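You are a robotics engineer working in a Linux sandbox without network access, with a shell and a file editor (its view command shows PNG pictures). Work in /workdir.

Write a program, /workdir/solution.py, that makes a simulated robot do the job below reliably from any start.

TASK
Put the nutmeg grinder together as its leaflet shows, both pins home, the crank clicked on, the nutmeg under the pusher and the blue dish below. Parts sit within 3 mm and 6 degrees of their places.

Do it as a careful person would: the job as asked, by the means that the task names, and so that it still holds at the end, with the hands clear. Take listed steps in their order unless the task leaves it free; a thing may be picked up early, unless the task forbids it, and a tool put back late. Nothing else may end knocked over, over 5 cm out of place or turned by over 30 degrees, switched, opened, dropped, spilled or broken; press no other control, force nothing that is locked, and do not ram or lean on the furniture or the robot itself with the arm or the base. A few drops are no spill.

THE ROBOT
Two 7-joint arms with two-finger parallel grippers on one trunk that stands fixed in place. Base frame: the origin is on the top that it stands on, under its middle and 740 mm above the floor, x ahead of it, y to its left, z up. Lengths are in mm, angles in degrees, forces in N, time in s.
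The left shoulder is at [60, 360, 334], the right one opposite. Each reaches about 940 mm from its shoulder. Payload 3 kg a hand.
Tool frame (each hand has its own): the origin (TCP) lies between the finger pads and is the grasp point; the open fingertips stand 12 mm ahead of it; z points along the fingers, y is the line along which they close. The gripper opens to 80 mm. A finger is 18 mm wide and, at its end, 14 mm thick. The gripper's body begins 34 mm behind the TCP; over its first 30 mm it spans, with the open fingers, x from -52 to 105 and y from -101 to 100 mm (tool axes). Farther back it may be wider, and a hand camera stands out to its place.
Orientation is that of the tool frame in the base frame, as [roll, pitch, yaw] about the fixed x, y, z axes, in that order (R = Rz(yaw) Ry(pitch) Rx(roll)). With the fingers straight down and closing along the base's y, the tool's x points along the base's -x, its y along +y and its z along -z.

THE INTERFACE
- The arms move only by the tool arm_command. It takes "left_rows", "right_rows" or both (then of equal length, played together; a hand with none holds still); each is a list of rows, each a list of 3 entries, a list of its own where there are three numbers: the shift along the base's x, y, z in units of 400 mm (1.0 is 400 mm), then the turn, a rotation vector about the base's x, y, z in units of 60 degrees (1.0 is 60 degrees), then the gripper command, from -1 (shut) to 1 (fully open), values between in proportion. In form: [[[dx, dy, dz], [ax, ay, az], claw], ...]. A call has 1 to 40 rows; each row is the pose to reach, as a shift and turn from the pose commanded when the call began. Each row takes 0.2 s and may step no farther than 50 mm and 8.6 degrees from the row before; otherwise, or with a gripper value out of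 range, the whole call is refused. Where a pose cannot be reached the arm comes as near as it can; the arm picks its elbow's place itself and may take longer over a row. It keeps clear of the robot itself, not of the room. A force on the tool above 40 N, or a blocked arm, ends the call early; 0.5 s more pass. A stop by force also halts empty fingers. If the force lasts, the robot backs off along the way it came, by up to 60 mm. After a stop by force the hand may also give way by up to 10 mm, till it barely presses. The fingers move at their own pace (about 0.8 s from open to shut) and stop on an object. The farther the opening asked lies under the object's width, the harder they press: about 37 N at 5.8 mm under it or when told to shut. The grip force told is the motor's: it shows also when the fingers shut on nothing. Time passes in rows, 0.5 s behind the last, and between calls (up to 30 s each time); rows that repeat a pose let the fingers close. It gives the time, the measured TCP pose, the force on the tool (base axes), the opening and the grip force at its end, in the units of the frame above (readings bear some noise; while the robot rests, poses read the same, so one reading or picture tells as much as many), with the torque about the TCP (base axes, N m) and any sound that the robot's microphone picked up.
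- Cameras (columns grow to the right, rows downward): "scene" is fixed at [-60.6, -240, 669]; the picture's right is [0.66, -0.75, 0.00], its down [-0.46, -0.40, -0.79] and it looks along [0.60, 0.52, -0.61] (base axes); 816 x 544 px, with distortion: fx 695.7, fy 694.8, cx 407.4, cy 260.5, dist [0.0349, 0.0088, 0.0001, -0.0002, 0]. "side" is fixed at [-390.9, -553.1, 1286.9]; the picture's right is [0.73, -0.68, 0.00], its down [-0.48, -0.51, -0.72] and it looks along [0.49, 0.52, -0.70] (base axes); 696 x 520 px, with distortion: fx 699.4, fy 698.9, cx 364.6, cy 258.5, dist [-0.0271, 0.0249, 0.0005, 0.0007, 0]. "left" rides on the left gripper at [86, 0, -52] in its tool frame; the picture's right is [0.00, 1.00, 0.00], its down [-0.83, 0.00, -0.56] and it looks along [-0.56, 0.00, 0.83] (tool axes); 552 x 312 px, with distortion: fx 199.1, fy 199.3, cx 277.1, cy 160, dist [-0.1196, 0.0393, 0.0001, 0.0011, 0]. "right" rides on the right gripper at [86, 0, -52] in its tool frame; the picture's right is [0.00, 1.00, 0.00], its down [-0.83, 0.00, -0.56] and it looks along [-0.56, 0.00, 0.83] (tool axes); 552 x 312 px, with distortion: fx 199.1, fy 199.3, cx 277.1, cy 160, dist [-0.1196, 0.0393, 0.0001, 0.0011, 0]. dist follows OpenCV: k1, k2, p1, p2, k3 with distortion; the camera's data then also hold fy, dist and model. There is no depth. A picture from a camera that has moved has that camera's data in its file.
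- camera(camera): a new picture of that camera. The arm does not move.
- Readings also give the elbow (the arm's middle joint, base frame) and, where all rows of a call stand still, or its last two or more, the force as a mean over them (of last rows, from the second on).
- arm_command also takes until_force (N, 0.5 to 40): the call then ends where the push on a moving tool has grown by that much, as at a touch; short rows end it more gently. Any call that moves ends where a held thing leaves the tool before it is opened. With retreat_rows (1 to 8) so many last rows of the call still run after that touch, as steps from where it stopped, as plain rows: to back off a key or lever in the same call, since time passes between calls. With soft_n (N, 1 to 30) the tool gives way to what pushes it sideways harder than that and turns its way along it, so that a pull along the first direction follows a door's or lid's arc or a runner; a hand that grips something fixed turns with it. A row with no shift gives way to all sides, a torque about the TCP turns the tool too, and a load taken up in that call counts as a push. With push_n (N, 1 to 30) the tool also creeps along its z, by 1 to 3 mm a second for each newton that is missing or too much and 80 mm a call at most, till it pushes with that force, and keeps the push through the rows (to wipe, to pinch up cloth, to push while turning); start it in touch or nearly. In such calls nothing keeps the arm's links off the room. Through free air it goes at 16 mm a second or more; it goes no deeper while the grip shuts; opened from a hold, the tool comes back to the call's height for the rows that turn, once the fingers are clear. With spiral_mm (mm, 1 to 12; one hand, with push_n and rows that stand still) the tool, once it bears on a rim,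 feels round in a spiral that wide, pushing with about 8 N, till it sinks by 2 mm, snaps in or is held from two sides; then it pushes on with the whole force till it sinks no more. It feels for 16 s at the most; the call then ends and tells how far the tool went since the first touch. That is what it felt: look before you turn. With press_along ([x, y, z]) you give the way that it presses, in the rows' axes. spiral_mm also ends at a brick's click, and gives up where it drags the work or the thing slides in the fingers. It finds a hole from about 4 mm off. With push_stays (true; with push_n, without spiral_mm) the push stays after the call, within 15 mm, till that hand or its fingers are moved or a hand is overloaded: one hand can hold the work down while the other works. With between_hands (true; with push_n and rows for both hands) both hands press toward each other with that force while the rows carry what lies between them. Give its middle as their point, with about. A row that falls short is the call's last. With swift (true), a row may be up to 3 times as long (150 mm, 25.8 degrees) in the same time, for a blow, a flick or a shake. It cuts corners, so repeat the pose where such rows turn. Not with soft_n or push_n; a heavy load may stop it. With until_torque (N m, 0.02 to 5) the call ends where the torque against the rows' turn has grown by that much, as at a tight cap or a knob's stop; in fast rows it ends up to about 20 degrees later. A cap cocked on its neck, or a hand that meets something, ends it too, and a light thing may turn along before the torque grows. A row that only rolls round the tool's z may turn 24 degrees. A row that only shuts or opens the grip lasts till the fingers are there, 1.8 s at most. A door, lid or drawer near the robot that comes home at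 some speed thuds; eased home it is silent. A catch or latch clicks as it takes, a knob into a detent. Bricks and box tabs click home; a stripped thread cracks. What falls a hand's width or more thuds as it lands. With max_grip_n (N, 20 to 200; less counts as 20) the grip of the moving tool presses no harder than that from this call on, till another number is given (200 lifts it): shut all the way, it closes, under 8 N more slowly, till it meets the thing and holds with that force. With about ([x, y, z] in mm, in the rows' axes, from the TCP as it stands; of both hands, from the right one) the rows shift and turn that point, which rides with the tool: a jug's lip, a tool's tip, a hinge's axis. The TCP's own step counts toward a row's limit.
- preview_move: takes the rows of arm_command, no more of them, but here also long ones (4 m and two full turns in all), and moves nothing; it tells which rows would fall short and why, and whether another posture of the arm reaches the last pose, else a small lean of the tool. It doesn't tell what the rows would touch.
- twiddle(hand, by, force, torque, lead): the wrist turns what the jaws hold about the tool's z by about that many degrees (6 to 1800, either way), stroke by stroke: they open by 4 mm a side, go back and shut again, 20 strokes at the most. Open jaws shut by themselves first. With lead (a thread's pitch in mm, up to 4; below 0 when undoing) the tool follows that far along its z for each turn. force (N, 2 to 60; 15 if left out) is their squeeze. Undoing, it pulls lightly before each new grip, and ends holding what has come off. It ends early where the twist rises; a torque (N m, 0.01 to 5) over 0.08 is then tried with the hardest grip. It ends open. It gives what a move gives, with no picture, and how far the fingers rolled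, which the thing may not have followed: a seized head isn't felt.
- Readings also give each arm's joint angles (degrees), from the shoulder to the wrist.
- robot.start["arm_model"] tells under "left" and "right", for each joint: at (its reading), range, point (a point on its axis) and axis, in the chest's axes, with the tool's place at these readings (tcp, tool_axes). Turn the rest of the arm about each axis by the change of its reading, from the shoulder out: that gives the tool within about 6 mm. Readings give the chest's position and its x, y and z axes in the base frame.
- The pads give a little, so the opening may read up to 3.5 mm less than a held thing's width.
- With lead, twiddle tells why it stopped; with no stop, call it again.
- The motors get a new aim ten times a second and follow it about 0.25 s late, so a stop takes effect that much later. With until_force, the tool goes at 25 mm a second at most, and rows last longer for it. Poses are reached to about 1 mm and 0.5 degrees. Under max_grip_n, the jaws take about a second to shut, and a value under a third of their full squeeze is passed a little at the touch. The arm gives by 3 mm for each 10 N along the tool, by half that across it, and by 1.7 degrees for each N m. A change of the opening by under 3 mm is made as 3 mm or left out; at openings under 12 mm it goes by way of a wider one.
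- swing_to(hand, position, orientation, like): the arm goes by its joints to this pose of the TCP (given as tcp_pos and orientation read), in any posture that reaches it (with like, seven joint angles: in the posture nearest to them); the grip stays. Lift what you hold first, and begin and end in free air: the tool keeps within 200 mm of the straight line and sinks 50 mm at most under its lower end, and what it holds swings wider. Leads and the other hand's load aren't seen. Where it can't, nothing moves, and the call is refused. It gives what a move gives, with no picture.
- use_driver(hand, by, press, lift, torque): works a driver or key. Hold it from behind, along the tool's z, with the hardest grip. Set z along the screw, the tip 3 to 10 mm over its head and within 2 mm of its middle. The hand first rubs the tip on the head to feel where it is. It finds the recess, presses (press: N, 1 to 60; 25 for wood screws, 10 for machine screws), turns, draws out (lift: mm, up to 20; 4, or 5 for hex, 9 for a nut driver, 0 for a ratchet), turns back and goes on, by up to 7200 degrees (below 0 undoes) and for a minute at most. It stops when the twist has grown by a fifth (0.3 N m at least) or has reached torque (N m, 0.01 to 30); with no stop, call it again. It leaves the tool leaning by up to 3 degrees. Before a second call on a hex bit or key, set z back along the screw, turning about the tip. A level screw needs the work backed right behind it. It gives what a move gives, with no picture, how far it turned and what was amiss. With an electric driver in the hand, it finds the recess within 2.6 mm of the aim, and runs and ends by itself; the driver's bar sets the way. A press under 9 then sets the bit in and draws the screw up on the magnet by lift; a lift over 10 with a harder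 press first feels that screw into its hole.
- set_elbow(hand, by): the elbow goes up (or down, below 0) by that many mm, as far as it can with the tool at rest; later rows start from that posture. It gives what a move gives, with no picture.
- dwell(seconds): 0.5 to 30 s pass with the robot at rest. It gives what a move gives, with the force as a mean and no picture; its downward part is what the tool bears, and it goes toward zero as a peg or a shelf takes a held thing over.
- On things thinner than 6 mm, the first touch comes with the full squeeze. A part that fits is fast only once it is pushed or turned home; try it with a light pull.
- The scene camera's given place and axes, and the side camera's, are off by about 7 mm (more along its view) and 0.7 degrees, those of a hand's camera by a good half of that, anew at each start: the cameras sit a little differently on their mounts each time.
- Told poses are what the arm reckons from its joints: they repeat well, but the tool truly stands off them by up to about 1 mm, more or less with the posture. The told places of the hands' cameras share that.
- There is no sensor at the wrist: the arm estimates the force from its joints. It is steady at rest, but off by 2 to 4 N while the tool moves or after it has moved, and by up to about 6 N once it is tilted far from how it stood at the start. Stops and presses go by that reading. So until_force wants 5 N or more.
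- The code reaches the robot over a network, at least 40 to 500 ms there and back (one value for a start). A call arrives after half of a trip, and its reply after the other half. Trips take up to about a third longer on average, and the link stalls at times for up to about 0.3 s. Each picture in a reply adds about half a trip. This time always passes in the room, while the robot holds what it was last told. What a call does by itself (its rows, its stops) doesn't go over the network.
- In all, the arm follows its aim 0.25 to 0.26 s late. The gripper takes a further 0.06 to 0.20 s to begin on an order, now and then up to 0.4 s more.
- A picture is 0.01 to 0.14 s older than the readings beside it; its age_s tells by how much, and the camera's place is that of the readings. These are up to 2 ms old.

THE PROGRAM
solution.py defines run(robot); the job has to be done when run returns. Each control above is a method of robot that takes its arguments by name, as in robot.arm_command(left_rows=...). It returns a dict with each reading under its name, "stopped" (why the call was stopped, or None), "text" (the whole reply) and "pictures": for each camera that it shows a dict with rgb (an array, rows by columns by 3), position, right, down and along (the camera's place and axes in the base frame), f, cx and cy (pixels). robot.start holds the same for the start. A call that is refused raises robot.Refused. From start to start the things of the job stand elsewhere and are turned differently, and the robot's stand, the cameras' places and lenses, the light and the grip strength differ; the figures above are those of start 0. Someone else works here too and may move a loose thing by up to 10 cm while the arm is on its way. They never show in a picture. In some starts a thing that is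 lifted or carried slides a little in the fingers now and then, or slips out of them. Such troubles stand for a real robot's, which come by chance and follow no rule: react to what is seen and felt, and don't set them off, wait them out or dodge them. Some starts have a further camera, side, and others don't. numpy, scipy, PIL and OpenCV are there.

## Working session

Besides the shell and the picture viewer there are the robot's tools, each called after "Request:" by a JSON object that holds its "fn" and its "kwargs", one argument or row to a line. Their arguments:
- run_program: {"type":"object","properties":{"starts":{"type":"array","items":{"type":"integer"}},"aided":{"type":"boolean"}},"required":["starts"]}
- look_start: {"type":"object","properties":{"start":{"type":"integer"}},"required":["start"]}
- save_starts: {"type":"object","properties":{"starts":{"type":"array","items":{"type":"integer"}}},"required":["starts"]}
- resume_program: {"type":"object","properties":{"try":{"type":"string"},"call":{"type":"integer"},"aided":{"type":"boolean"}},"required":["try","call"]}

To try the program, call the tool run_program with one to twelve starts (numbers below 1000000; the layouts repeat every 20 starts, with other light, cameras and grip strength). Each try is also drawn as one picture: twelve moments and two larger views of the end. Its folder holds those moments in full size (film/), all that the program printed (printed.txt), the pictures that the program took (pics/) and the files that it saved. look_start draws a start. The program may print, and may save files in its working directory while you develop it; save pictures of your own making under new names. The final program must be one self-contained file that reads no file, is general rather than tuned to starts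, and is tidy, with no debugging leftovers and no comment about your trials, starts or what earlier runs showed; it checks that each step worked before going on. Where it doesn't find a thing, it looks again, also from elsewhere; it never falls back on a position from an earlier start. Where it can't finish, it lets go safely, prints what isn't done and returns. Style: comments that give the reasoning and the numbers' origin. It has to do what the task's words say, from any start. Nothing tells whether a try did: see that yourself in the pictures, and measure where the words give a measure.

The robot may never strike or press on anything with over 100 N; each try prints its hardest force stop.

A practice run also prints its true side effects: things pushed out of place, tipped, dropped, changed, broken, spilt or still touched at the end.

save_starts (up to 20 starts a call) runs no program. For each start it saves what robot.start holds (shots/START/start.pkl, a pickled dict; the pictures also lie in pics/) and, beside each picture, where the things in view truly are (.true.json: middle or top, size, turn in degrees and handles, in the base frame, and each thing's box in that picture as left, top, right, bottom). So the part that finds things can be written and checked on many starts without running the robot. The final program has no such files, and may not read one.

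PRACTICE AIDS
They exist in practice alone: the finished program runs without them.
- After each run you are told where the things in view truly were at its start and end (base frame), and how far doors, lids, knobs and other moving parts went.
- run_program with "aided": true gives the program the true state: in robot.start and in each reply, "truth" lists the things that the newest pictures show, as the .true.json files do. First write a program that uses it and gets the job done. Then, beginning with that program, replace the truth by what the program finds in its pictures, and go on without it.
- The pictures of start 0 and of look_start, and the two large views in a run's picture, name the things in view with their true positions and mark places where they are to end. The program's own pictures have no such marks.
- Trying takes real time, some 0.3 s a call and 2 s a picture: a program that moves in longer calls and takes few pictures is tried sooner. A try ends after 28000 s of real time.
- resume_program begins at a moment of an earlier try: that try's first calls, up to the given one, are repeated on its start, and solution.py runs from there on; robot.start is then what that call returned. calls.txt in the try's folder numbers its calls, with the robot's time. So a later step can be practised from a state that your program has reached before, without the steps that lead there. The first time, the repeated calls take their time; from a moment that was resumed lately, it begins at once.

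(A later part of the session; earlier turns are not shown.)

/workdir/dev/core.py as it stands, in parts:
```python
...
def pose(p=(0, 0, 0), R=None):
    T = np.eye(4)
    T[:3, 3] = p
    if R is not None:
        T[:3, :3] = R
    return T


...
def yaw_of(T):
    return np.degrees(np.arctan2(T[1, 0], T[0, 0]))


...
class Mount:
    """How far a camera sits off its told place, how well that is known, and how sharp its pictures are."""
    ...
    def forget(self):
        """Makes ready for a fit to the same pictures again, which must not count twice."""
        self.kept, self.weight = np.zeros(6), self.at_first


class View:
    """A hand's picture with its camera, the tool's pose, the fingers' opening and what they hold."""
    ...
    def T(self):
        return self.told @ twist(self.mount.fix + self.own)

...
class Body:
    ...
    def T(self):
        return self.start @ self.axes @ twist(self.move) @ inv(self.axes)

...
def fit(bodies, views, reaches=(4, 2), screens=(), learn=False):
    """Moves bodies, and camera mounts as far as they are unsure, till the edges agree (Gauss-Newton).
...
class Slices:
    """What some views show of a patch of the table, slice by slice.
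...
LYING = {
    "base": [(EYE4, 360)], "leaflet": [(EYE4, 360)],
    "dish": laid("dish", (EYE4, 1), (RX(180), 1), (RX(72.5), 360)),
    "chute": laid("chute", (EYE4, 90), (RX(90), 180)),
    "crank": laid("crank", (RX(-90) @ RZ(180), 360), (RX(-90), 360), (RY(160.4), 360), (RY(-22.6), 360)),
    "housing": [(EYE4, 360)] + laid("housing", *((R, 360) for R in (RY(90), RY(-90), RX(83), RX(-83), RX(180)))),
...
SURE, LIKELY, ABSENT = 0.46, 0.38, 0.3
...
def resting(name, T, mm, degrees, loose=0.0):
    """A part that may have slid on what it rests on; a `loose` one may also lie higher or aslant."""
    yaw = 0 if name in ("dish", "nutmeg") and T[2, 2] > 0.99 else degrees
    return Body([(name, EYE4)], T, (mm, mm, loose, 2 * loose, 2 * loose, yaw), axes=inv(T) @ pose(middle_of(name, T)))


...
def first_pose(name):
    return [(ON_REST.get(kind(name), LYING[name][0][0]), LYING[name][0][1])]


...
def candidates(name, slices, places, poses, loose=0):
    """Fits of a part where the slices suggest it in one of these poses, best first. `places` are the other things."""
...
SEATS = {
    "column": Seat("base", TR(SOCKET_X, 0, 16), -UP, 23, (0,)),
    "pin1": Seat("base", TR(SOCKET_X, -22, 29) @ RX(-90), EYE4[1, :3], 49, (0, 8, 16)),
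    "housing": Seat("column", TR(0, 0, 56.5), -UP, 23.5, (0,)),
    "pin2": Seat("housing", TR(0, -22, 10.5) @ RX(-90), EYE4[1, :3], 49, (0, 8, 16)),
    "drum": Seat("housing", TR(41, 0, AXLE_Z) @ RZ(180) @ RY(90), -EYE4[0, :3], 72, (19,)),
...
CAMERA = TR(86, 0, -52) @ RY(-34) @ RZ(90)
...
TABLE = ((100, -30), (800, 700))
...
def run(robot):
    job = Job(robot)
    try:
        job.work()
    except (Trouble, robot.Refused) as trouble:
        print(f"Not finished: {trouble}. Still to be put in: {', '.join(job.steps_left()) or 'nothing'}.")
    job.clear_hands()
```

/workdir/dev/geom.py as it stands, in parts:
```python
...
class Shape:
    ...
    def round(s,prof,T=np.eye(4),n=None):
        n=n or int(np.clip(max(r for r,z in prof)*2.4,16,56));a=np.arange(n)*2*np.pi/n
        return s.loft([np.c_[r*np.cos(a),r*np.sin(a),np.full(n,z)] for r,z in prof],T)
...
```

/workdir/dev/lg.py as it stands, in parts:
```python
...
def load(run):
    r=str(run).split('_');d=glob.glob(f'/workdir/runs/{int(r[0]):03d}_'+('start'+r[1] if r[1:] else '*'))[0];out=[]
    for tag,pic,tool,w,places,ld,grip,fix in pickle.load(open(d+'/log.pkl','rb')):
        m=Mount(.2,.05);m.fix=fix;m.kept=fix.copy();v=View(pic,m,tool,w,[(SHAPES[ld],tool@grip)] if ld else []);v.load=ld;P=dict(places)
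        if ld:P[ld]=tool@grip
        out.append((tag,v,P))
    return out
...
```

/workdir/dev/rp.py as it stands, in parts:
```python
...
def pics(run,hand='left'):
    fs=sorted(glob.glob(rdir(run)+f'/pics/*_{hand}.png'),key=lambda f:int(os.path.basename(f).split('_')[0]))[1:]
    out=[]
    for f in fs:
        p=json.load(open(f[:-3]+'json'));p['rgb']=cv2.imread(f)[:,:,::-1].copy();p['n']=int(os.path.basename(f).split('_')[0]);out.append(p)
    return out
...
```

View /workdir/pics/a.png

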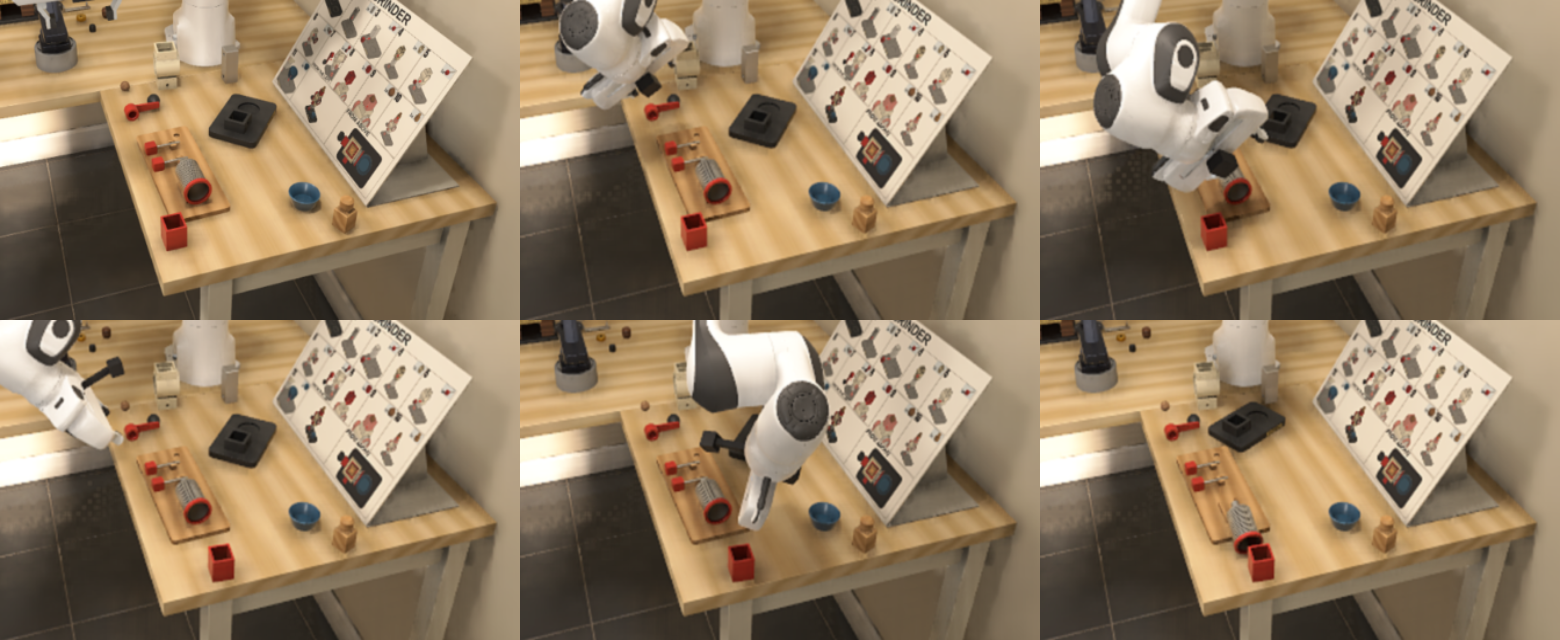

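View /workdir/pics/b.png

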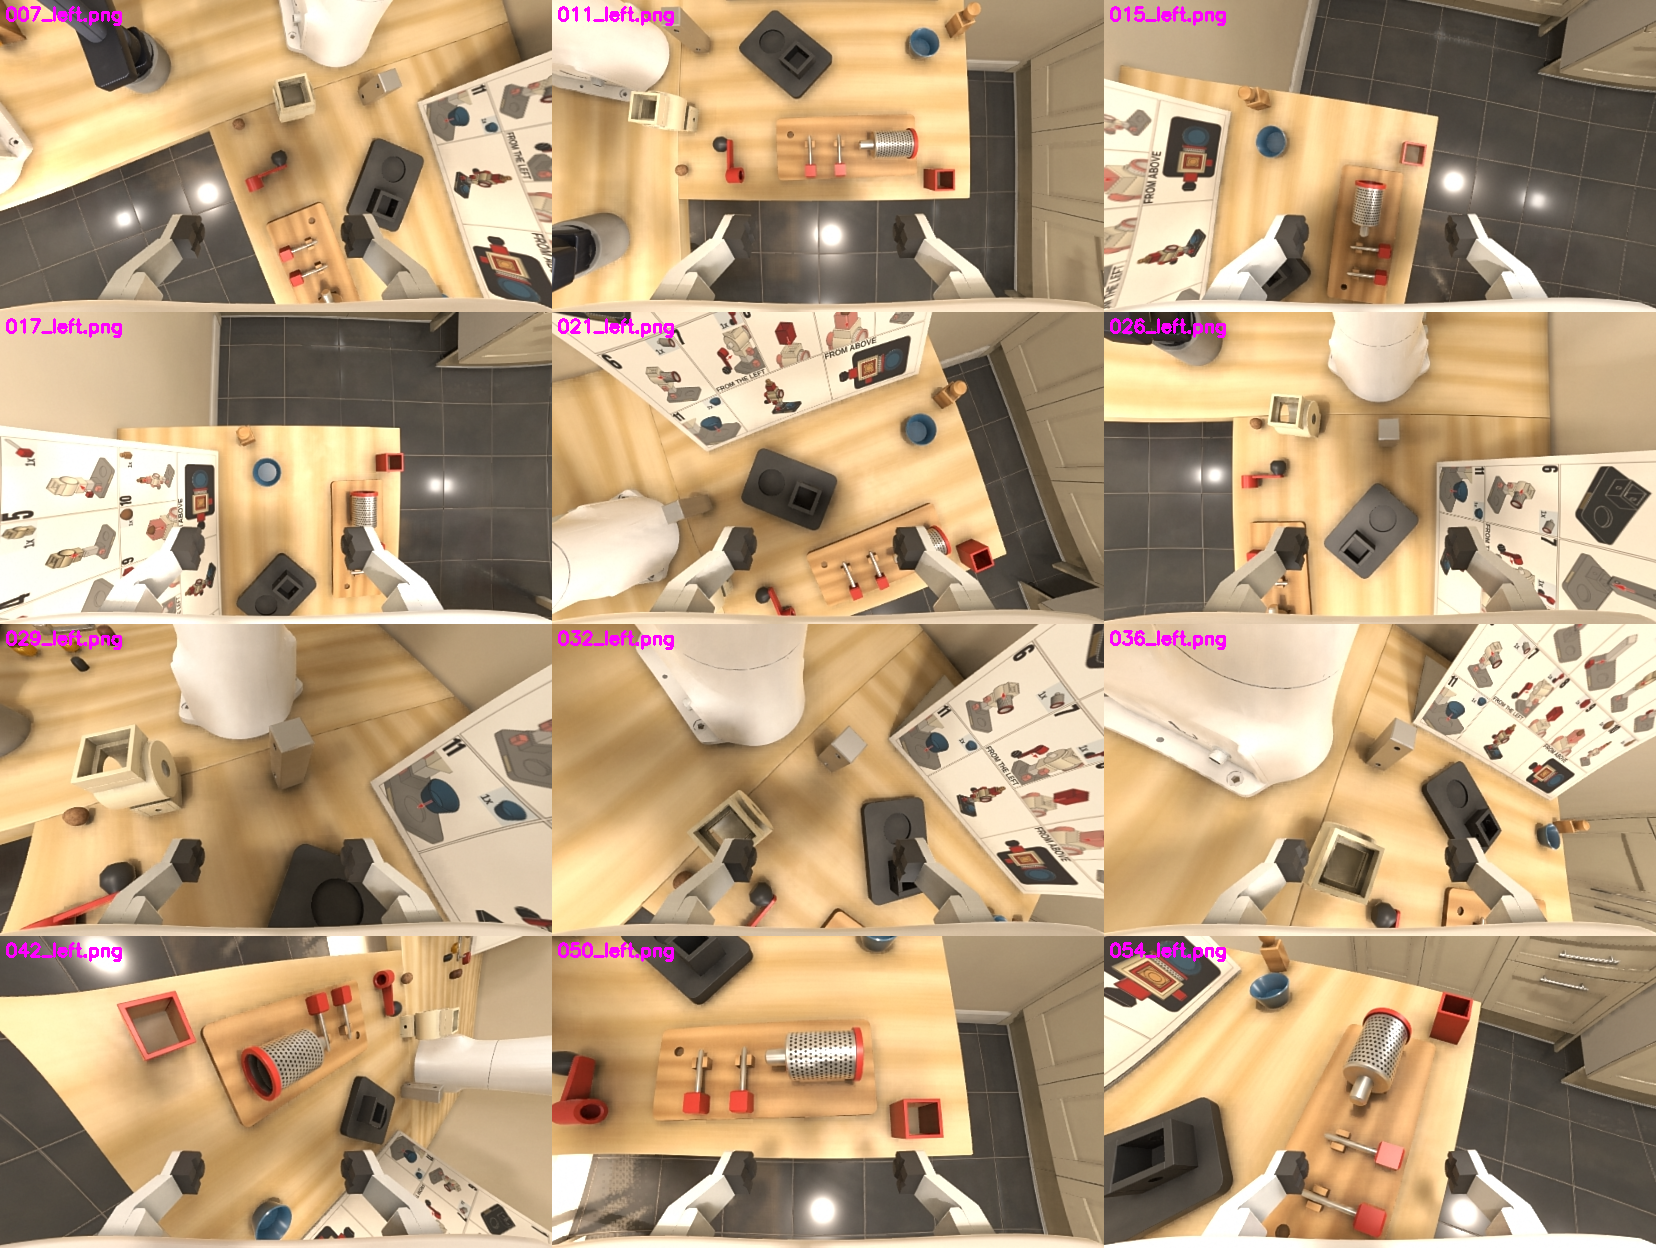

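```bash
cd /workdir; cat src/e_vision.py
```

```text
# ---------------------------------------------------------------------------
# Seeing: the parts' edges are drawn into pictures, and poses are moved till they lie on the edges there
# ---------------------------------------------------------------------------


def hidden(P, tri):
    """Which points lie over 1 mm behind one of the triangles; both are given in the camera's frame."""
    a, b, c = tri[:, 0], tri[:, 1], tri[:, 2]
    n = np.cross(b - a, c - a)
    depth = (n * a).sum(1)
    a, b, c, n, depth = (v[depth < 0] for v in (a, b, c, n, depth))
    Q = P - unit(P)
    inside = (Q @ np.cross(a, b).T <= 0) & (Q @ np.cross(b, c).T <= 0) & (Q @ np.cross(c, a).T <= 0)
    return (inside & (Q @ n.T < depth)).any(1)


def facing(edges, eye):
    """Which edge points may show from an eye in their own frame: those on the outline, and sharp ones."""
    sight = unit(eye - edges[:, :3])
    one, two = (edges[:, 6:9] * sight).sum(1), (edges[:, 9:12] * sight).sum(1)
    return ((one > 0) != (two > 0)) | ((edges[:, 12] > 0) & (np.maximum(one, two) > 0.1))


def sharpness(image):
    """How much steeper the strongest edges are than in a copy blurred by 1.5 pixels; 1.7 for an average camera."""
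    grey = image.mean(2)
    fine, coarse = (np.hypot(cv2.Sobel(a, -1, 1, 0), cv2.Sobel(a, -1, 0, 1))
                    for a in (grey, cv2.GaussianBlur(grey, (0, 0), 1.5)))
    strongest = fine >= np.quantile(fine, 0.99)
    return (fine[strongest].sum() + 1) / (coarse[strongest].sum() + 1)


class Mount:
    """How far a camera sits off its told place, how well that is known, and how sharp its pictures are."""

    def __init__(self, mm=4.0, degrees=0.5):    # a hand camera's errors as the robot's description gives them
        self.fix = np.zeros(6)
        self.kept = np.zeros(6)
        self.weight = self.at_first = np.diag(1 / np.array([mm, mm, 2 * mm, degrees, degrees, degrees]) ** 2)
        self.sharpness = []     # of each of its pictures

    def forget(self):
        """Makes ready for a fit to the same pictures again, which must not count twice."""
        self.kept, self.weight = np.zeros(6), self.at_first


class View:
    """A hand's picture with its camera, the tool's pose, the fingers' opening and what they hold."""

    def __init__(self, picture, mount, tool, width, load=()):
        axes = np.stack([picture["right"], picture["down"], picture["along"]], 1)
        self.told = pose(picture["position"], Rotation.from_matrix(axes).as_matrix())
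        self.mount, self.tool, self.width = mount, tool, width
        self.own = np.zeros(6)      # what this picture alone is off by, as the arm is in this posture
        self.f = np.array([picture["f"], picture.get("fy", picture["f"])])
        self.c = np.array([picture["cx"], picture["cy"]])
        self.dist = np.array(picture.get("dist", np.zeros(5)), float)
        self.rgb = np.asarray(picture["rgb"])
        self.size = np.array(self.rgb.shape[1::-1])
        self.image = cv2.GaussianBlur(self.rgb.astype(np.float32), (0, 0), 0.6)
        mount.sharpness.append(sharpness(self.image))
        self.fingers = [(finger_shape(width), tool)]
        # What rides with the hand must not be mistaken for things in the room, so a margin round it is left out.
        self.free = np.pad(np.ones(self.size[::-1] - 4, np.uint8), 2)
        for shape, T in [*self.fingers, *load]:
            for corners in self.pixels(apply(inv(self.T) @ T, shape.tri)):
                cv2.fillConvexPoly(self.free, corners.astype(np.int32), 0)
        self.free = cv2.erode(self.free, np.ones((11, 11)))

    @property
    def T(self):
        return self.told @ twist(self.mount.fix + self.own)

    def pixels(self, Q):
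        """Where points in the camera's frame lie in the picture."""
        z = np.maximum(Q[..., 2], 1e-3)
        x, y = np.clip(Q[..., 0] / z, -3, 3), np.clip(Q[..., 1] / z, -3, 3)
        k1, k2, p1, p2, k3 = self.dist
        r2 = x * x + y * y
        g = 1 + r2 * (k1 + r2 * (k2 + r2 * k3))
        return np.stack([x * g + 2 * p1 * x * y + p2 * (r2 + 2 * x * x),
                         y * g + p1 * (r2 + 2 * y * y) + 2 * p2 * x * y], -1) * self.f + self.c

    def outline(self, shape, T, others=(), held=False):
        """The edge points of a shape that show: in its frame, in the picture, and the way across each."""
        to_camera = inv(self.T)
        C, e = to_camera @ T, shape.edges
        Q = apply(C, e[:, :3])
        uv = self.pixels(Q)
        inside = (Q[:, 2] > 20) & (uv > 3).all(1) & (uv < self.size - 4).all(1)
        i = np.nonzero(inside & facing(e, inv(C)[:3, 3]))[0]
        i = i[held | (self.free[uv[i, 1].astype(int), uv[i, 0].astype(int)] > 0)]
        for other, S in [(shape, T), *self.fingers, *others]:
            if len(i):
                tri = apply(to_camera @ S, other.tri)
                corners = self.pixels(tri.reshape(-1, 3))
                k = ((uv[i] > corners.min(0) - 3) & (uv[i] < corners.max(0) + 3)).all(1)
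                if k.any():
                    k[k] = hidden(Q[i[k]], tri)
                    i = i[~k]
        along = unit(self.pixels(Q[i] + 0.5 * e[i, 3:6] @ C[:3, :3].T) - uv[i])
        return e[i, :3], uv[i], np.c_[-along[:, 1], along[:, 0]]

    def profiles(self, uv, across, span):
        """The colour's change across each edge point, every half pixel: as it is, and evened for brightness."""
        steps = np.arange(-span - 0.5, span + 0.51, 0.5)
        colour = 0
        for aside in (-1, 0, 1):
            X = (uv + aside * across[:, ::-1] * [1, -1])[:, None] + across[:, None] * steps[:, None]
            X = X.astype(np.float32)
            colour = colour + cv2.remap(self.image, X[..., 0], X[..., 1], cv2.INTER_CUBIC,
                                        borderMode=cv2.BORDER_REPLICATE) / 3
        raw = np.linalg.norm(colour[:, 2:] - colour[:, :-2], axis=2)
        return steps[1:-1], raw, raw * np.sqrt(100 / (np.abs(colour[:, 1:-1]).mean(2) + 10))

    def match(self, uv, across, reach, near):
        """How far the picture's edge lies from each point, and the weight of that finding.

        Single points would snap to the wrong one of two close edges, so the whole outline first votes
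        on a common shift of up to `reach` pixels; each point then takes the edge `near` that."""
        steps, raw, strength = self.profiles(uv, across, reach + 2 * near + 0.5)
        rows, voted = np.arange(len(uv)), np.zeros(len(uv))
        if reach:
            shifts = np.mgrid[-reach:reach + 0.1:0.5, -reach:reach + 0.1:0.5].reshape(2, -1)
            shifts = shifts[:, np.hypot(*shifts) <= reach]
            at = np.rint((across @ shifts - steps[0]) * 2).astype(int)
            votes = (strength / (strength + 10))[rows[:, None], at].sum(0)
            voted = across @ shifts[:, (votes * (1 - 0.1 * (np.hypot(*shifts) / reach) ** 2)).argmax()]
        before, top, after = raw[:, :-2], raw[:, 1:-1], raw[:, 2:]
        steps, strength = steps[1:-1], strength[:, 1:-1]
        peak = (top > before) & (top >= after) & (strength > 2)
        j = (peak * np.minimum(strength, 25) ** 0.7 * np.exp(-0.5 * ((steps - voted[:, None]) / near) ** 2)).argmax(1)
        before, top, after, peak, strength = (v[rows, j] for v in (before, top, after, peak, strength))
        offset = steps[j] + 0.25 * (before - after) / np.minimum(before - 2 * top + after, -1e-6)
        weight = peak * strength / (strength + 6) / (1 + ((offset - voted) / near) ** 2) ** 2
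        # All weights grow in step with a camera's sharpness; that is taken out, so one set of limits serves any.
        return np.where(peak, offset, 0), weight * 1.7 / np.median(self.mount.sharpness)


class Body:
    """Parts that move as one in a fit. `sigma` tells how far (mm, degrees) it may lie from T along and
    about the axes of `axes`; 0 fixes it. With `held`, poses are given in the tool frame."""

    def __init__(self, parts, T, sigma, axes=EYE4, held=False):
        self.parts, self.start, self.axes, self.held = parts, T, axes, held
        self.weight = 1 / np.maximum(np.array(sigma, float), 1e-4) ** 2
        self.move = np.zeros(6)
        self.score, self.points, self.spread = 0.0, 0, np.array(sigma, float)

    @property
    def T(self):
        return self.start @ self.axes @ twist(self.move) @ inv(self.axes)

    def seen_from(self, view):
        return view.tool @ self.T if self.held else self.T


# Errors of neighbouring edge points go together, so each counts as if it were 1.5 pixels unsure.
PIXEL_WEIGHT = 1 / 1.5 ** 2
# From posture to posture the told tool pose is off by some tenths of a mm.
POSTURE_WEIGHT = 1 / np.array([0.25, 0.25, 0.25, 0.05, 0.05, 0.05]) ** 2
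FINE = ((0, 1.5), (0, 1.0), (0, 1.0))


def fit(bodies, views, reaches=(4, 2), screens=(), learn=False):
    """Moves bodies, and camera mounts as far as they are unsure, till the edges agree (Gauss-Newton).

    `screens` are further things that may hide them. With `learn`, the mounts keep what was found."""
    mounts = list({id(v.mount): v.mount for v in views}.values())
    items = bodies + mounts + views
    at = {id(item): np.arange(6) + 6 * k for k, item in enumerate(items)}
    for reach, near in [(r, 1.5) for r in reaches] + list(FINE):
        H, g = np.zeros((6 * len(items),) * 2), np.zeros(6 * len(items))
        for body in bodies:
            body.score, body.points = 0.0, 0
        for view in views:
            shown = [(body, SHAPES[name], body.seen_from(view) @ S) for body in bodies for name, S in body.parts]
            for body in bodies:
                found = [(T, *view.outline(shape, T, [*(s[1:] for s in shown if s[2] is not T), *screens], body.held))
                         for owner, shape, T in shown if owner is body]
                if sum(len(f[1]) for f in found) < 8:
                    continue
                W = np.vstack([apply(T, P) for T, P, _, _ in found])
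                uv, across = np.vstack([f[2] for f in found]), np.vstack([f[3] for f in found])
                offset, weight = view.match(uv, across, reach, near)
                body.score += weight.sum()
                body.points += len(weight)
                camera, frame = view.T, body.seen_from(view) @ body.axes
                Q = apply(inv(camera), W)
                G = np.stack([((view.pixels(Q + 0.01 * d) - uv) * across).sum(1) / 0.01 for d in np.eye(3)], 1)
                by_camera = -np.c_[G, np.radians(np.cross(Q, G))]
                G = G @ camera[:3, :3].T @ frame[:3, :3]
                by_body = np.c_[G, np.radians(np.cross(apply(inv(frame), W), G))]
                J = np.c_[by_body, by_camera, by_camera]
                k = np.r_[at[id(body)], at[id(view.mount)], at[id(view)]]
                H[np.ix_(k, k)] += J.T @ (J * weight[:, None]) * PIXEL_WEIGHT
                g[k] += J.T @ (weight * offset) * PIXEL_WEIGHT
        priors = ([(np.diag(b.weight), b.move) for b in bodies] + [(m.weight, m.fix - m.kept) for m in mounts]
                  + [(np.diag(POSTURE_WEIGHT), v.own) for v in views])
        for item, (weight, value) in zip(items, priors):
            H[np.ix_(at[id(item)], at[id(item)])] += weight
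            g[at[id(item)]] -= weight @ value
        unsure = np.linalg.inv(H)
        step = unsure @ g
        for item, value in zip(items, [b.move for b in bodies] + [m.fix for m in mounts] + [v.own for v in views]):
            value += step[at[id(item)]]
    for body in bodies:
        body.score /= max(body.points, 1)
        body.spread = np.sqrt(np.diag(unsure)[at[id(body)]])
    for mount in mounts:
        if learn:
            mount.kept, mount.weight = mount.fix.copy(), np.linalg.inv(unsure[np.ix_(at[id(mount)], at[id(mount)])])
        mount.fix = mount.kept.copy()
    for view in views:
        view.own[:] = 0
```

```bash
cd /workdir; cat src/f_find.py; grep -n "def look" -A10 src/g_arm.py
```

```text
# ---------------------------------------------------------------------------
# Finding: pictures are laid onto level slices over the table, where a part's edges agree at their height
# ---------------------------------------------------------------------------

CELL, LEVEL = 2.5, 5.0      # mm across and up; a picture from 350 mm has 1.8 mm a pixel


def tints(image):
    """How red, blue, dark grey, pale and brown each pixel is, from 0 to 1. Ratios hold in any light; wood, which
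    is nearest to red, has more green than blue."""
    r, g, b = np.moveaxis(image, -1, 0)
    total = r + g + b + 30
    grey = (0.13 - np.abs(r - b) / total) / 0.05
    return np.clip([((r - 2 * g + b) / total - 0.05) / 0.1, ((b - r) / total - 0.03) / 0.08,
                    np.minimum(grey, (450 - total) / 100), np.minimum(grey + 0.5, (total - 300) / 100),
                    ((r - b) / total - 0.06) / 0.06], 0, 1)


RED, BLUE, DARK, PALE, BROWN = range(5)
# Points inside a part, with the colour that is seen there from any side.
PAINT = {
    "base": [(DARK, x, y, 14) for x in (-55, 0, 55) for y in (-35, 35)],
    "pin": [(RED, 0, 0, -11)],
    "drum": [(RED, 24 * np.cos(a), 24 * np.sin(a), 1.5) for a in range(6)],
    "crank": [(RED, 0, 0, 11), (DARK, 55.5, 0, -14)],
    "chute": [(RED, x, y, 21) for x in (-14, 14) for y in (-14, 14)],
    "nutmeg": [(BROWN, x, y, 13) for x in (-2, 2) for y in (-2, 2)],
    "dish": [(BLUE, x, y, 10) for x in (-12, 12) for y in (-12, 12)],
    "leaflet": [(PALE, x, 6, 15) for x in range(-195, 196, 30)],
}


class Slices:
    """What some views show of a patch of the table, slice by slice.

    An edge is a complex number whose angle is twice the edge's: so its two sides count alike, while
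    edges that cross, as in clutter, cancel. `slack` (mm) widens the edges for cameras that are unsure."""

    def __init__(self, views, low, high, slack):
        self.views, self.low, self.slack, self.done = views, np.array(low, float), slack, {}
        self.grid = np.stack(np.meshgrid(np.arange(low[0], high[0], CELL), np.arange(low[1], high[1], CELL), [0.0]),
                             -1)[:, :, 0]

    def __getitem__(self, level):
        if level not in self.done:
            edges, colours, count = 0, 0, 0.5       # half a blank view, so that one view alone counts less
            for view in self.views:
                Q = apply(inv(view.T), self.grid + UP * level * LEVEL)
                u, v = np.moveaxis(view.pixels(Q).astype(np.float32), -1, 0)
                image = cv2.remap(view.image, u, v, cv2.INTER_LINEAR, borderMode=cv2.BORDER_REPLICATE)
                seen = cv2.remap(view.free, u, v, cv2.INTER_NEAREST) * (Q[..., 2] > 20)
                slope = (cv2.Sobel(image, -1, 1, 0) + 1j * cv2.Sobel(image, -1, 0, 1)) / 8
                edge = (slope * slope).sum(2) * 100 / (image.mean(2) + 10)
                size = np.sqrt(np.abs(edge)) + 1e-6
                edges = edges + seen * edge / size / (size + 8)
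                colours, count = colours + seen * tints(image), count + seen
            layers = np.stack([edges.real, edges.imag, *colours]) / count
            self.done[level] = [cv2.GaussianBlur(a.astype(np.float32), (0, 0), self.slack / CELL) for a in layers]
        return self.done[level]

    def gather(self, terms):
        """For each place of a thing, the weighted sum of layers at points that go with it."""
        total = np.zeros(self.grid.shape[:2], np.float32)
        rows, columns = total.shape
        for layer, weight, (x, y, z) in terms:
            i, j = int(round(y / CELL)), int(round(x / CELL))
            if abs(i) < rows and abs(j) < columns:
                part = total[max(-i, 0):rows - max(i, 0), max(-j, 0):columns - max(j, 0)]
                values = self[int(round(z / LEVEL))][layer]
                part += weight * values[max(i, 0):rows + min(i, 0), max(j, 0):columns + min(j, 0)]
        return total

    def guesses(self, name, lying, period):
        """The likeliest poses of a part that rests as `lying` does; it looks the same every `period` degrees."""
        shape, eye = SHAPES[name], TR(0, 0, 400) @ RX(180)
        C = inv(eye) @ lying
        e = shape.edges[facing(shape.edges, inv(C)[:3, 3])]
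        e = e[~hidden(apply(C, e[:, :3]), apply(C, shape.tri))]
        P, d = apply(lying, e[:, :3]), e[:, 3:6] @ lying[:3, :3].T
        keep = np.nonzero((np.abs(d[:, 2]) < 0.9) & (P[:, 2] < 100))[0]
        keep = np.random.default_rng(0).permutation(keep)[:90]
        P, across = P[keep], -unit(d[keep, :2]).view(complex)[:, 0] ** 2
        paint = np.array(PAINT.get(kind(name), np.zeros((0, 4))))
        # From one turn to the next, the farthest point goes by two cells.
        yaws = np.linspace(0, period, int(np.radians(period) * np.hypot(*P.T[:2]).max() / (2 * CELL)) + 1, False)
        best, best_yaw = np.full(self.grid.shape[:2], -1.0), np.zeros(self.grid.shape[:2])
        for yaw in yaws:
            Q, w = apply(RZ(yaw), P), across * np.exp(2j * np.radians(yaw)) / len(P)
            score = self.gather([(k, float(a), p) for k, part in enumerate((w.real, w.imag)) for a, p in zip(part, Q)])
            if len(paint):
                spots = apply(RZ(yaw) @ lying, paint[:, 1:])
                score *= self.gather([(2 + int(c), 1 / len(paint), p) for c, p in zip(paint[:, 0], spots)])
            best_yaw[score > best] = yaw
            best = np.maximum(best, score)
        i, j = np.nonzero((best >= cv2.dilate(best, np.ones((7, 7)))) & (best > 0.05))
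        order = np.argsort(-best[i, j])[:60]
        return [(best[i[k], j[k]], pose(self.grid[i[k], j[k]]) @ RZ(best_yaw[i[k], j[k]]) @ lying) for k in order]


def laid(name, *turns):
    """Poses in which a part rests with its middle over the origin, for pairs of a turn and its period."""
    corners = [apply(R, SHAPES[name].tri.reshape(-1, 3)) for R, _ in turns]
    return [(pose((P.min(0) + P.max(0) * [1, 1, 0]) / [-2, -2, -1]) @ R, period)
            for P, (R, period) in zip(corners, turns)]


# How each part can rest on the table, the way it is laid out first, and the degrees after which it looks
# the same again. The odd angles are those at which a second edge comes down on the table.
LYING = {
    "base": [(EYE4, 360)], "leaflet": [(EYE4, 360)],
    "dish": laid("dish", (EYE4, 1), (RX(180), 1), (RX(72.5), 360)),
    "chute": laid("chute", (EYE4, 90), (RX(90), 180)),
    "crank": laid("crank", (RX(-90) @ RZ(180), 360), (RX(-90), 360), (RY(160.4), 360), (RY(-22.6), 360)),
    "housing": [(EYE4, 360)] + laid("housing", *((R, 360) for R in (RY(90), RY(-90), RX(83), RX(-83), RX(180)))),
    **{name: laid(name, (RX(-90), 360), (EYE4, 90)) for name in ("pin1", "pin2")},
    "drum": laid("drum", (RX(-92.5) @ RZ(90), 360), (EYE4, 1)),
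    "column": laid("column", (EYE4, 90), (RX(90), 180), (RY(90), 180)),
    "pusher": laid("pusher", (EYE4, 90), (RX(90), 360)),
    "nutmeg": [(EYE4, 1)],
}
# At first these lie in the rest's forks and rails.
ON_REST = {"pin": TR(0, -13.5, 19) @ RX(-90), "drum": TR(0, -44, 39) @ RX(-90) @ RZ(90)}
# Share of an outline that lies on edges: a part that is there gets 0.44 to 0.8, clutter mostly under 0.35.
SURE, LIKELY, ABSENT = 0.46, 0.38, 0.3


def others(places, *names):
    return [(SHAPES[name], T) for name, T in places.items() if name not in names]


def middle_of(name, T):
    return apply(T, SHAPES[name].tri.mean((0, 1)))


def resting(name, T, mm, degrees, loose=0.0):
    """A part that may have slid on what it rests on; a `loose` one may also lie higher or aslant."""
    yaw = 0 if name in ("dish", "nutmeg") and T[2, 2] > 0.99 else degrees
    return Body([(name, EYE4)], T, (mm, mm, loose, 2 * loose, 2 * loose, yaw), axes=inv(T) @ pose(middle_of(name, T)))


def painted(name, T, views, screens):
    """How much of its colour shows where a part would be at T, from 0 to 1. Points over 16 mm behind the part's
    own faces are left out, and a quarter of the rest may be spoilt by gloss or shade."""
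    shares = []
    for view in views:
        to_camera = inv(view.T)
        for colour, *point in PAINT.get(kind(name), ()):
            Q = apply(to_camera @ T, [point])
            u, v = np.clip(view.pixels(Q)[0], 0, view.size - 1).astype(int)
            if (view.free[v, u] and not hidden(Q - 15 * unit(Q), apply(to_camera @ T, SHAPES[name].tri))[0]
                    and not any(hidden(Q, apply(to_camera @ S, shape.tri))[0] for shape, S in screens)):
                shares.append(tints(view.image[v, u])[colour])
    return min(1.33 * sum(shares) / max(len(shares), 1), 1.0)


def hole_votes(T, views, screens):
    """How much speaks for the column's pin holes being where they would be at T; a blank face speaks against it.
    A hole's grey differs from its face's by 10 to 80 per cent, that of a blank spot by under 6."""
    # Five spots lie in a hole, and four on the face round it.
    spots = np.array([[0, 0, 0]] + [[r * x, 0, r * z] for r in (1, 7) for x, z in ((1, 0), (-1, 0), (0, 1), (0, -1))])
    votes = 0.0
    for view in views:
        to_camera = inv(view.T)
        for side in (1, -1):
            for z in (12.7, 66.8):
                Q = apply(to_camera @ T, spots + [0, side * 14.8, z])
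                squarely = -side * unit(Q[0]) @ (to_camera @ T)[:3, 1]
                u, v = np.clip(view.pixels(Q), 0, view.size - 1).T.astype(np.float32)
                if (squarely > 0.2 and view.free[v.astype(int), u.astype(int)].all()
                        and not any(hidden(Q[:1], apply(to_camera @ S, shape.tri))[0] for shape, S in screens)):
                    grey = cv2.remap(view.image, u[None], v[None], cv2.INTER_LINEAR)[0].mean(1)
                    contrast = abs(1 - grey[:5].mean() / grey[5:].mean())
                    votes += (squarely - 0.2) * (200 / Q[0, 2]) ** 2 * (min(contrast, 0.3) - 0.09)
    return votes


def hole_turn(T, views, screens):
    """The turn, none or a quarter, that brings a column at T to have its holes where the pictures show them."""
    return max((EYE4, RZ(90)), key=lambda turn: hole_votes(T @ turn, views, screens))


def fitted(name, T, views, screens, mm, loose=0.0, lead=0.0):
    """A resting part fitted from about T. What its outline hardly tells is settled by trying each way: which of
    the column's faces have the holes, and where the housing's mouth is; for that, T's own way has a `lead`."""
    turns = SQUARE if name == "housing" and abs(T[2, 2]) > 0.9 else (0,)
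    bodies = [resting(name, T @ RZ(a), mm, 8, loose) for a in turns]
    for body in bodies:
        fit([body], views, (mm * 200 / np.mean([gap(view.T, T)[0] for view in views]) // 0.5 * 0.5 + 1,), screens)
    body = max(bodies, key=lambda body: body.score + lead * (body is bodies[0]))
    if name == "column":
        turn = hole_turn(body.T, views, screens)
        body.start, body.axes = body.start @ turn, inv(turn) @ body.axes
    return body


def first_pose(name):
    return [(ON_REST.get(kind(name), LYING[name][0][0]), LYING[name][0][1])]


def flat_poses(name):
    """How a part may lie flat on the table, on the rest or on the base's plate."""
    poses = [(TR(0, 0, lift) @ lying, period) for lying, period in LYING[name] for lift in (0, 10, 16)]
    return poses[:1] if name == "base" else poses + first_pose(name) * (name == "drum")


def leaning_poses(name):
    """How a part may lean on an edge, in steps of about 13 degrees."""
    turns = [lying for lying, _ in LYING[name]]
    for tilt, step in ((13, 90), (26, 45)) * (name not in ("base", "nutmeg")):
        for R in (RX(tilt) @ RZ(a) @ lying for a in range(0, 360, step) for lying, _ in LYING[name]):
            if (alike_poses(name, R)[:, 2, :3] @ np.array(turns)[:, 2, :3].T).max() < np.cos(np.radians(9)):
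                turns.append(R)
    leaning = laid(name, *((R, 360) for R in turns[len(LYING[name]):]))
    return [(TR(0, 0, lift) @ lying, period) for lying, period in leaning for lift in (0, 11)]


def could_rest(name, T, places, slack):
    """Two things cannot fill the same room, and a part's middle lies among the points that bear it, which are
    those within `slack` mm of the table or of another thing."""
    shape = SHAPES[name]
    inner = [S[:3, 3] + S[:3, 2] * half[2] * k for S, half, _ in shape.solids for k in (-0.5, 0, 0.5)]
    weighty = np.average(inner[1::3], 0, [half.prod() for _, half, _ in shape.solids])
    points = apply(T, np.vstack([shape.edges[::3, :3]] + inner * (name != "dish")))
    balls = np.c_[points, np.zeros(len(points))][:, None]
    # The dish and the rest's forks and rails count as blocks, though there is room in them.
    board = solids_of({"rest": places["rest"]})[:1] if "rest" in places else []
    taken = solids_of(places, but=[name, "rest", "dish"]) + board
    borne = points[distance(balls, solids_of(places, but=[name]), slack + 1) < slack, :2].astype(np.float32)
    return distance(balls, taken).min() > -5 and ("rest" not in places or len(borne) > 0 and cv2.pointPolygonTest(
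        cv2.convexHull(borne), apply(T, weighty)[:2].tolist(), True) > -8)


def candidates(name, slices, places, poses, loose=0):
    """Fits of a part where the slices suggest it in one of these poses, best first. `places` are the other things."""
    def ranked_with(T, mm=2 * slices.slack + 1):
        body = fitted(name, T, slices.views, screens, mm, loose)
        # Among many poses some will fit clutter by chance, so then the colour has to be right, too.
        if len(poses) > 1 and kind(name) in PAINT:
            body.score -= 0.2 * (1 - painted(name, body.T, slices.views, screens))
        possible = body.points > 30 and could_rest(name, body.T, places, 3)
        return sorted(bodies + [body], key=lambda body: -body.score) if possible else bodies

    guesses = sorted((guess for lying, period in poses for guess in slices.guesses(name, lying, period)),
                     key=lambda guess: -guess[0])
    bodies, screens, dice = [], others(places, name), np.random.default_rng(0)
    for k, T in enumerate(islice((T for _, T in guesses if could_rest(name, T, places, 3 + loose)), 16)):
        bodies = ranked_with(T)
        bodies = ranked_with(T, 1.2) if loose else bodies
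        if bodies and bodies[0].score > SURE and k >= (5 if len(poses) > 1 else 1):
            break
    # With all six freedoms, a fit is easily caught on wrong edges, so the best ones are shaken.
    for k in range(36 * bool(loose and bodies)):
        body = bodies[min(k % 3, len(bodies) - 1)]
        shake = body.axes @ twist(dice.normal(size=6) * [1.5, 1.5, 1.5, 3, 3, 2]) @ inv(body.axes)
        bodies = ranked_with(body.T @ shake, 1.2 + 2 * (k % 2))
    return bodies


def recognised(name, slices, places, fallen):
    """The best fit of a part in close pictures, or None. A leaning pose has more freedom to suit chance edges,
    so it has to fit better than a flat one."""
    flat = [body for body in candidates(name, slices, places, (flat_poses if fallen else first_pose)(name))[:1]
            if body.score > LIKELY]
    if fallen and not (flat and flat[0].score > SURE and air_round(name, flat[0].T, places, 6)[0] > 5):
        for body in candidates(name, slices, places, leaning_poses(name), 4)[:1]:
            if body.score - 0.03 > max([0.4] + [other.score for other in flat]):
                return body
    return flat[0] if flat else None


def nearest_rest(name, T):
    """The pose over the origin in which a part comes to rest, if it is let go turned as it is at T."""
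    poses = np.vstack([alike_poses(name, lying) for lying, _ in LYING[name]])
    return poses[(poses[:, 2, :3] @ T[2, :3]).argmax()]


def rest_under(places):
    """The rest is wood on wood and shows badly, but at first the pins and the drum lie on it: their middles
    at (-65, -15), (-15, -15) and (60, 0)."""
    pins = (apply(places["pin1"], [0, 0, 13.5]) + apply(places["pin2"], [0, 0, 13.5])) / 2
    x, y, _ = apply(places["drum"], [0, 0, 44])
    return TR(x, y, 0) @ RZ(np.degrees(np.arctan2(y - pins[1], x - pins[0]) - np.arctan2(15, 100))) @ TR(-60, 0, 0)
148:    def look(self):
149-        reply = self.job.call("camera", camera=self.hand)
150-        dbg_look(self, reply)
151-        load = [(SHAPES[self.load], self.T @ self.grip)] if self.load else []
152-        return View(reply["pictures"][self.hand], self.mount, self.T, self.width, load)
153-
154-    def links(self, q):
155-        elbow, fore, wrist, _ = self.chain.frames(q)
156-        shoulder = elbow @ TR(-CRANKED, 0, -UPPER) @ RZ(-self.chain.sign * q[..., 2])
157-        return np.concatenate([placed(shoulder, SHOULDER), placed(elbow, ELBOW), placed(fore, FOREARM),
158-                               placed(wrist, WRIST_LINK)], -2)
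--
263:    def look_from(self, poses):
264-        """A list with one picture, from the first of the poses that can be got to; or an empty one."""
265-        self.other.park()
266-        for T in poses:
267-            way = self.way_to(T, 80) if self.can_be_at(T) else None
268-            if way is not None:
269-                self.go(way, T, None if self.load else 80)
270-                return [self.look()]
271-        return []
272-
273-    def come_over(self, T):
```

```bash
cd /workdir/dev; export OMP_NUM_THREADS=1 OPENBLAS_NUM_THREADS=1; cat > pv.py <<'E'
from core import *
import glob,json,time
from PIL import Image
def pics(run,hand='left'):
    d=glob.glob(f'/workdir/runs/{run.replace("_","_start")}')[0]
    return sorted(glob.glob(d+f'/pics/*_{hand}.png'),key=lambda f:int(f.split('/')[-1].split('_')[0]))[1:]
def view(f,m):
    p=json.load(open(f[:-3]+'json'));p['rgb']=np.array(Image.open(f).convert('RGB'))
    axes=np.stack([p['right'],p['down'],p['along']],1)
    return View(p,m,pose(p['position'],Rotation.from_matrix(axes).as_matrix())@inv(CAMERA),80)
E
cat > t91.py <<'E'
from pv import *
m=Mount();views=[view(f,m) for f in pics('079_102')[:6]]
print(np.round(m.sharpness,2))
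places={}
for names,slack in ((("base","dish","chute"),3.5),(LYING,1.5)):
    sl=Slices(views,*TABLE,slack)
    for name in names:
        if name in places:continue
        b=candidates(name,sl,places,first_pose(name))
        print(name,slack,[(round(float(x.score),2),x.T[:2,3].round().tolist(),round(yaw_of(x.T))) for x in b[:3]])
        if b and b[0].score>(SURE if name in SEATS else LIKELY):places[name]=b[0].T
    if places:
        bodies={n:resting(n,T,3,3) for n,T in places.items() if n!='leaflet'}
        m.forget();fit(list(bodies.values()),views,(6,3),learn=True)
        places.update({n:b.T for n,b in bodies.items()});print('cal',m.fix.round(2),{n:round(float(b.score),2) for n,b in bodies.items()})
E
python3 t91.py; grep -h "^cal" ../runs/07[367]_start*/dbg.txt | awk 'NR%9==0' | cut -c1-150 | head -30
```

```text
[1.84 1.8  1.77 1.9  1.9  1.88]
base 3.5 [(0.37, [363.0, 340.0], 138), (0.23, [604.0, 80.0], 87), (0.23, [600.0, 28.0], -90)]
dish 3.5 [(0.46, [618.0, 364.0], 0)]
chute 3.5 [(0.5, [641.0, 117.0], 1), (0.35, [561.0, 190.0], 0)]
cal [ 0.1  -7.74  3.29  0.3   0.21  0.12] {'chute': 0.24}
base 1.5 [(0.19, [389.0, 349.0], 139), (0.18, [479.0, 39.0], 0), (0.18, [228.0, 42.0], -179)]
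leaflet 1.5 [(0.41, [451.0, 463.0], 0), (0.39, [528.0, 463.0], 0), (0.36, [431.0, 463.0], 0)]
dish 1.5 [(0.28, [629.0, 367.0], 0), (0.21, [611.0, 373.0], 0)]
crank 1.5 [(0.36, [255.0, 127.0], 89), (0.23, [391.0, 275.0], 49), (0.23, [660.0, 79.0], -85)]
housing 1.5 [(0.3, [533.0, 177.0], 101), (0.29, [571.0, 175.0], -5), (0.28, [168.0, 228.0], 86)]
pin1 1.5 [(0.41, [572.0, 174.0], 94), (0.32, [595.0, 170.0], -102), (0.29, [586.0, 168.0], 7)]
pin2 1.5 [(0.41, [572.0, 174.0], 94), (0.32, [595.0, 170.0], -102), (0.29, [586.0, 168.0], 7)]
drum 1.5 []
column 1.5 [(0.3, [168.0, 232.0], 88), (0.23, [599.0, 132.0], 90), (0.22, [388.0, 145.0], 88)]
pusher 1.5 [(0.25, [696.0, 401.0], 3), (0.25, [609.0, 42.0], 75), (0.24, [699.0, 629.0], -2)]
nutmeg 1.5 [(0.33, [252.0, 192.0], 0), (0.32, [506.0, 197.0], 0), (0.32, [705.0, 433.0], 0)]
cal [ 0.48 -6.91  1.61  1.14  0.14  0.72] {'chute': 0.27}
cal [array([ 0.86,  0.75, -2.18, -0.13,  0.01, -0.46]), array([0., 0., 0., 0., 0., 0.])] {'base': 0.6, 'dish': 0.5, 'chute': 0.61, 'crank': 0.59, 'hou
cal [array([ 1.19,  4.17,  5.68, -0.35,  0.13, -0.48]), array([0., 0., 0., 0., 0., 0.])] {'base': 0.66, 'dish': 0.49, 'chute': 0.64, 'crank': 0.6, 'ho
cal [array([-1.57, -1.7 , -5.18,  0.05,  0.27,  0.32]), array([ 0.84, -0.96,  6.99,  0.34,  0.44, -0.31])] {'base': 0.51, 'dish': 0.52, 'chute': 0.53,
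cal [array([ -2.19,   0.79, -11.92,   0.09,  -0.17,   0.22]), array([0., 0., 0., 0., 0., 0.])] {'base': 0.68, 'dish': 0.49, 'chute': 0.62}
cal [array([ 0.21, -0.05, -8.25,  0.1 , -0.17,  0.15]), array([0., 0., 0., 0., 0., 0.])] {'base': 0.66, 'dish': 0.54, 'chute': 0.61, 'crank': 0.63, 'h
cal [array([ 0.9 , -1.99, -1.22, -0.24,  0.03,  0.39]), array([-1.27, -2.59,  2.81, -0.37, -0.03, -0.04])] {'base': 0.65, 'dish': 0.49, 'chute': 0.56,
cal [array([ 1.81,  4.13, -5.02, -0.26, -0.12,  0.12]), array([-1.78, -2.66, -9.44, -0.18, -0.26, -0.  ])] {'base': 0.64, 'dish': 0.49, 'chute': 0.59,
cal [array([ 1.12,  2.92, -4.19,  0.06, -0.26, -0.15]), array([0., 0., 0., 0., 0., 0.])] {'base': 0.68, 'dish': 0.54, 'chute': 0.57, 'crank': 0.61, 'h
cal [array([ 0.51,  1.43, -2.66, -0.04, -0.06,  0.19]), array([0., 0., 0., 0., 0., 0.])] {'base': 0.65, 'dish': 0.51, 'chute': 0.57, 'crank': 0.63, 'h
cal [array([ 2.61, -1.5 , -2.09,  0.04,  0.29,  0.35]), array([-0.34, -1.51,  8.04, -0.  ,  0.13,  0.21])] {'base': 0.62, 'dish': 0.51, 'chute': 0.67,
cal [array([-0.08,  0.56,  7.38,  0.27, -0.15,  0.21]), array([0., 0., 0., 0., 0., 0.])] {'base': 0.67, 'dish': 0.51, 'chute': 0.62}
cal [array([ 5.41,  1.34, -1.99, -0.03,  0.33,  0.15]), array([0., 0., 0., 0., 0., 0.])] {'base': 0.69, 'dish': 0.51, 'chute': 0.57, 'crank': 0.65, 'h
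cal [array([-2.31,  1.23,  5.05, -0.01, -0.02,  0.15]), array([-1.57,  1.  ,  1.28,  0.32,  0.14,  0.21])] {'base': 0.63, 'dish': 0.47, 'chute': 0.62,
cal [array([ 0.79,  1.46, -9.25,  0.25, -0.02, -0.23]), array([-1.32, -1.11, -0.25, -0.41, -0.64,  0.  ])] {'base': 0.6, 'dish': 0.48, 'chute': 0.57, 
cal [array([ 2.47,  2.04, -2.96, -0.52, -0.3 ,  0.02]), array([0., 0., 0., 0., 0., 0.])] {'base': 0.64, 'dish': 0.47, 'chute': 0.59, 'crank': 0.63, 'h
cal [array([-1.88,  0.26, -9.34,  0.29,  0.26, -0.22]), array([0., 0., 0., 0., 0., 0.])] {'base': 0.66, 'dish': 0.51, 'chute': 0.54, 'crank': 0.61, 'h
cal [array([-3.59, -1.58,  2.52, -0.36, -0.06, -0.09]), array([-1.13, -0.31,  6.29, -0.05, -0.35, -0.02])] {'base': 0.62, 'dish': 0.56, 'chute': 0.62,
cal [array([ 5.47, -3.67, -1.03, -0.17,  0.16,  0.02]), array([0., 0., 0., 0., 0., 0.])] {'base': 0.68, 'dish': 0.51, 'chute': 0.63}
cal [array([-1.52,  0.65,  3.97, -0.44, -0.71, -0.23]), array([0., 0., 0., 0., 0., 0.])] {'base': 0.65, 'dish': 0.5, 'chute': 0.63, 'crank': 0.61, 'ho
cal [array([ 2.14, -1.09,  0.74, -0.09, -0.12, -0.04]), array([ 0.81,  0.28,  1.03, -0.15,  0.04,  0.02])] {'base': 0.69, 'dish': 0.51, 'chute': 0.53,
cal [array([-2.27,  1.2 ,  5.09, -0.01, -0.03,  0.11]), array([-1.08, -0.85,  0.95,  0.  , -0.01,  0.17])] {'base': 0.63, 'dish': 0.47, 'chute': 0.62,
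cal [array([ 2.13, -0.41,  1.77, -0.26,  0.32, -0.2 ]), array([0., 0., 0., 0., 0., 0.])] {'base': 0.67, 'dish': 0.54, 'chute': 0.59, 'crank': 0.64, 'h
cal [array([-1.04, -0.56,  1.92,  0.12, -0.18,  0.46]), array([0., 0., 0., 0., 0., 0.])] {'base': 0.68, 'dish': 0.52, 'chute': 0.58, 'crank': 0.6, 'ho
cal [array([ 0.46,  0.79, -1.91, -0.15,  0.08, -0.44]), array([-1.24,  0.7 ,  0.23, -0.06,  0.02, -0.13])] {'base': 0.62, 'dish': 0.48, 'chute': 0.6, 
cal [array([ 0.22,  0.41, -8.09,  0.17, -0.17,  0.12]), array([0., 0., 0., 0., 0., 0.])] {'base': 0.66, 'dish': 0.54, 'chute': 0.64}
cal [array([ 1.02, -2.24, -1.51, -0.25,  0.04,  0.42]), array([0., 0., 0., 0., 0., 0.])] {'base': 0.67, 'dish': 0.52, 'chute': 0.56, 'crank': 0.7, 'ho
```

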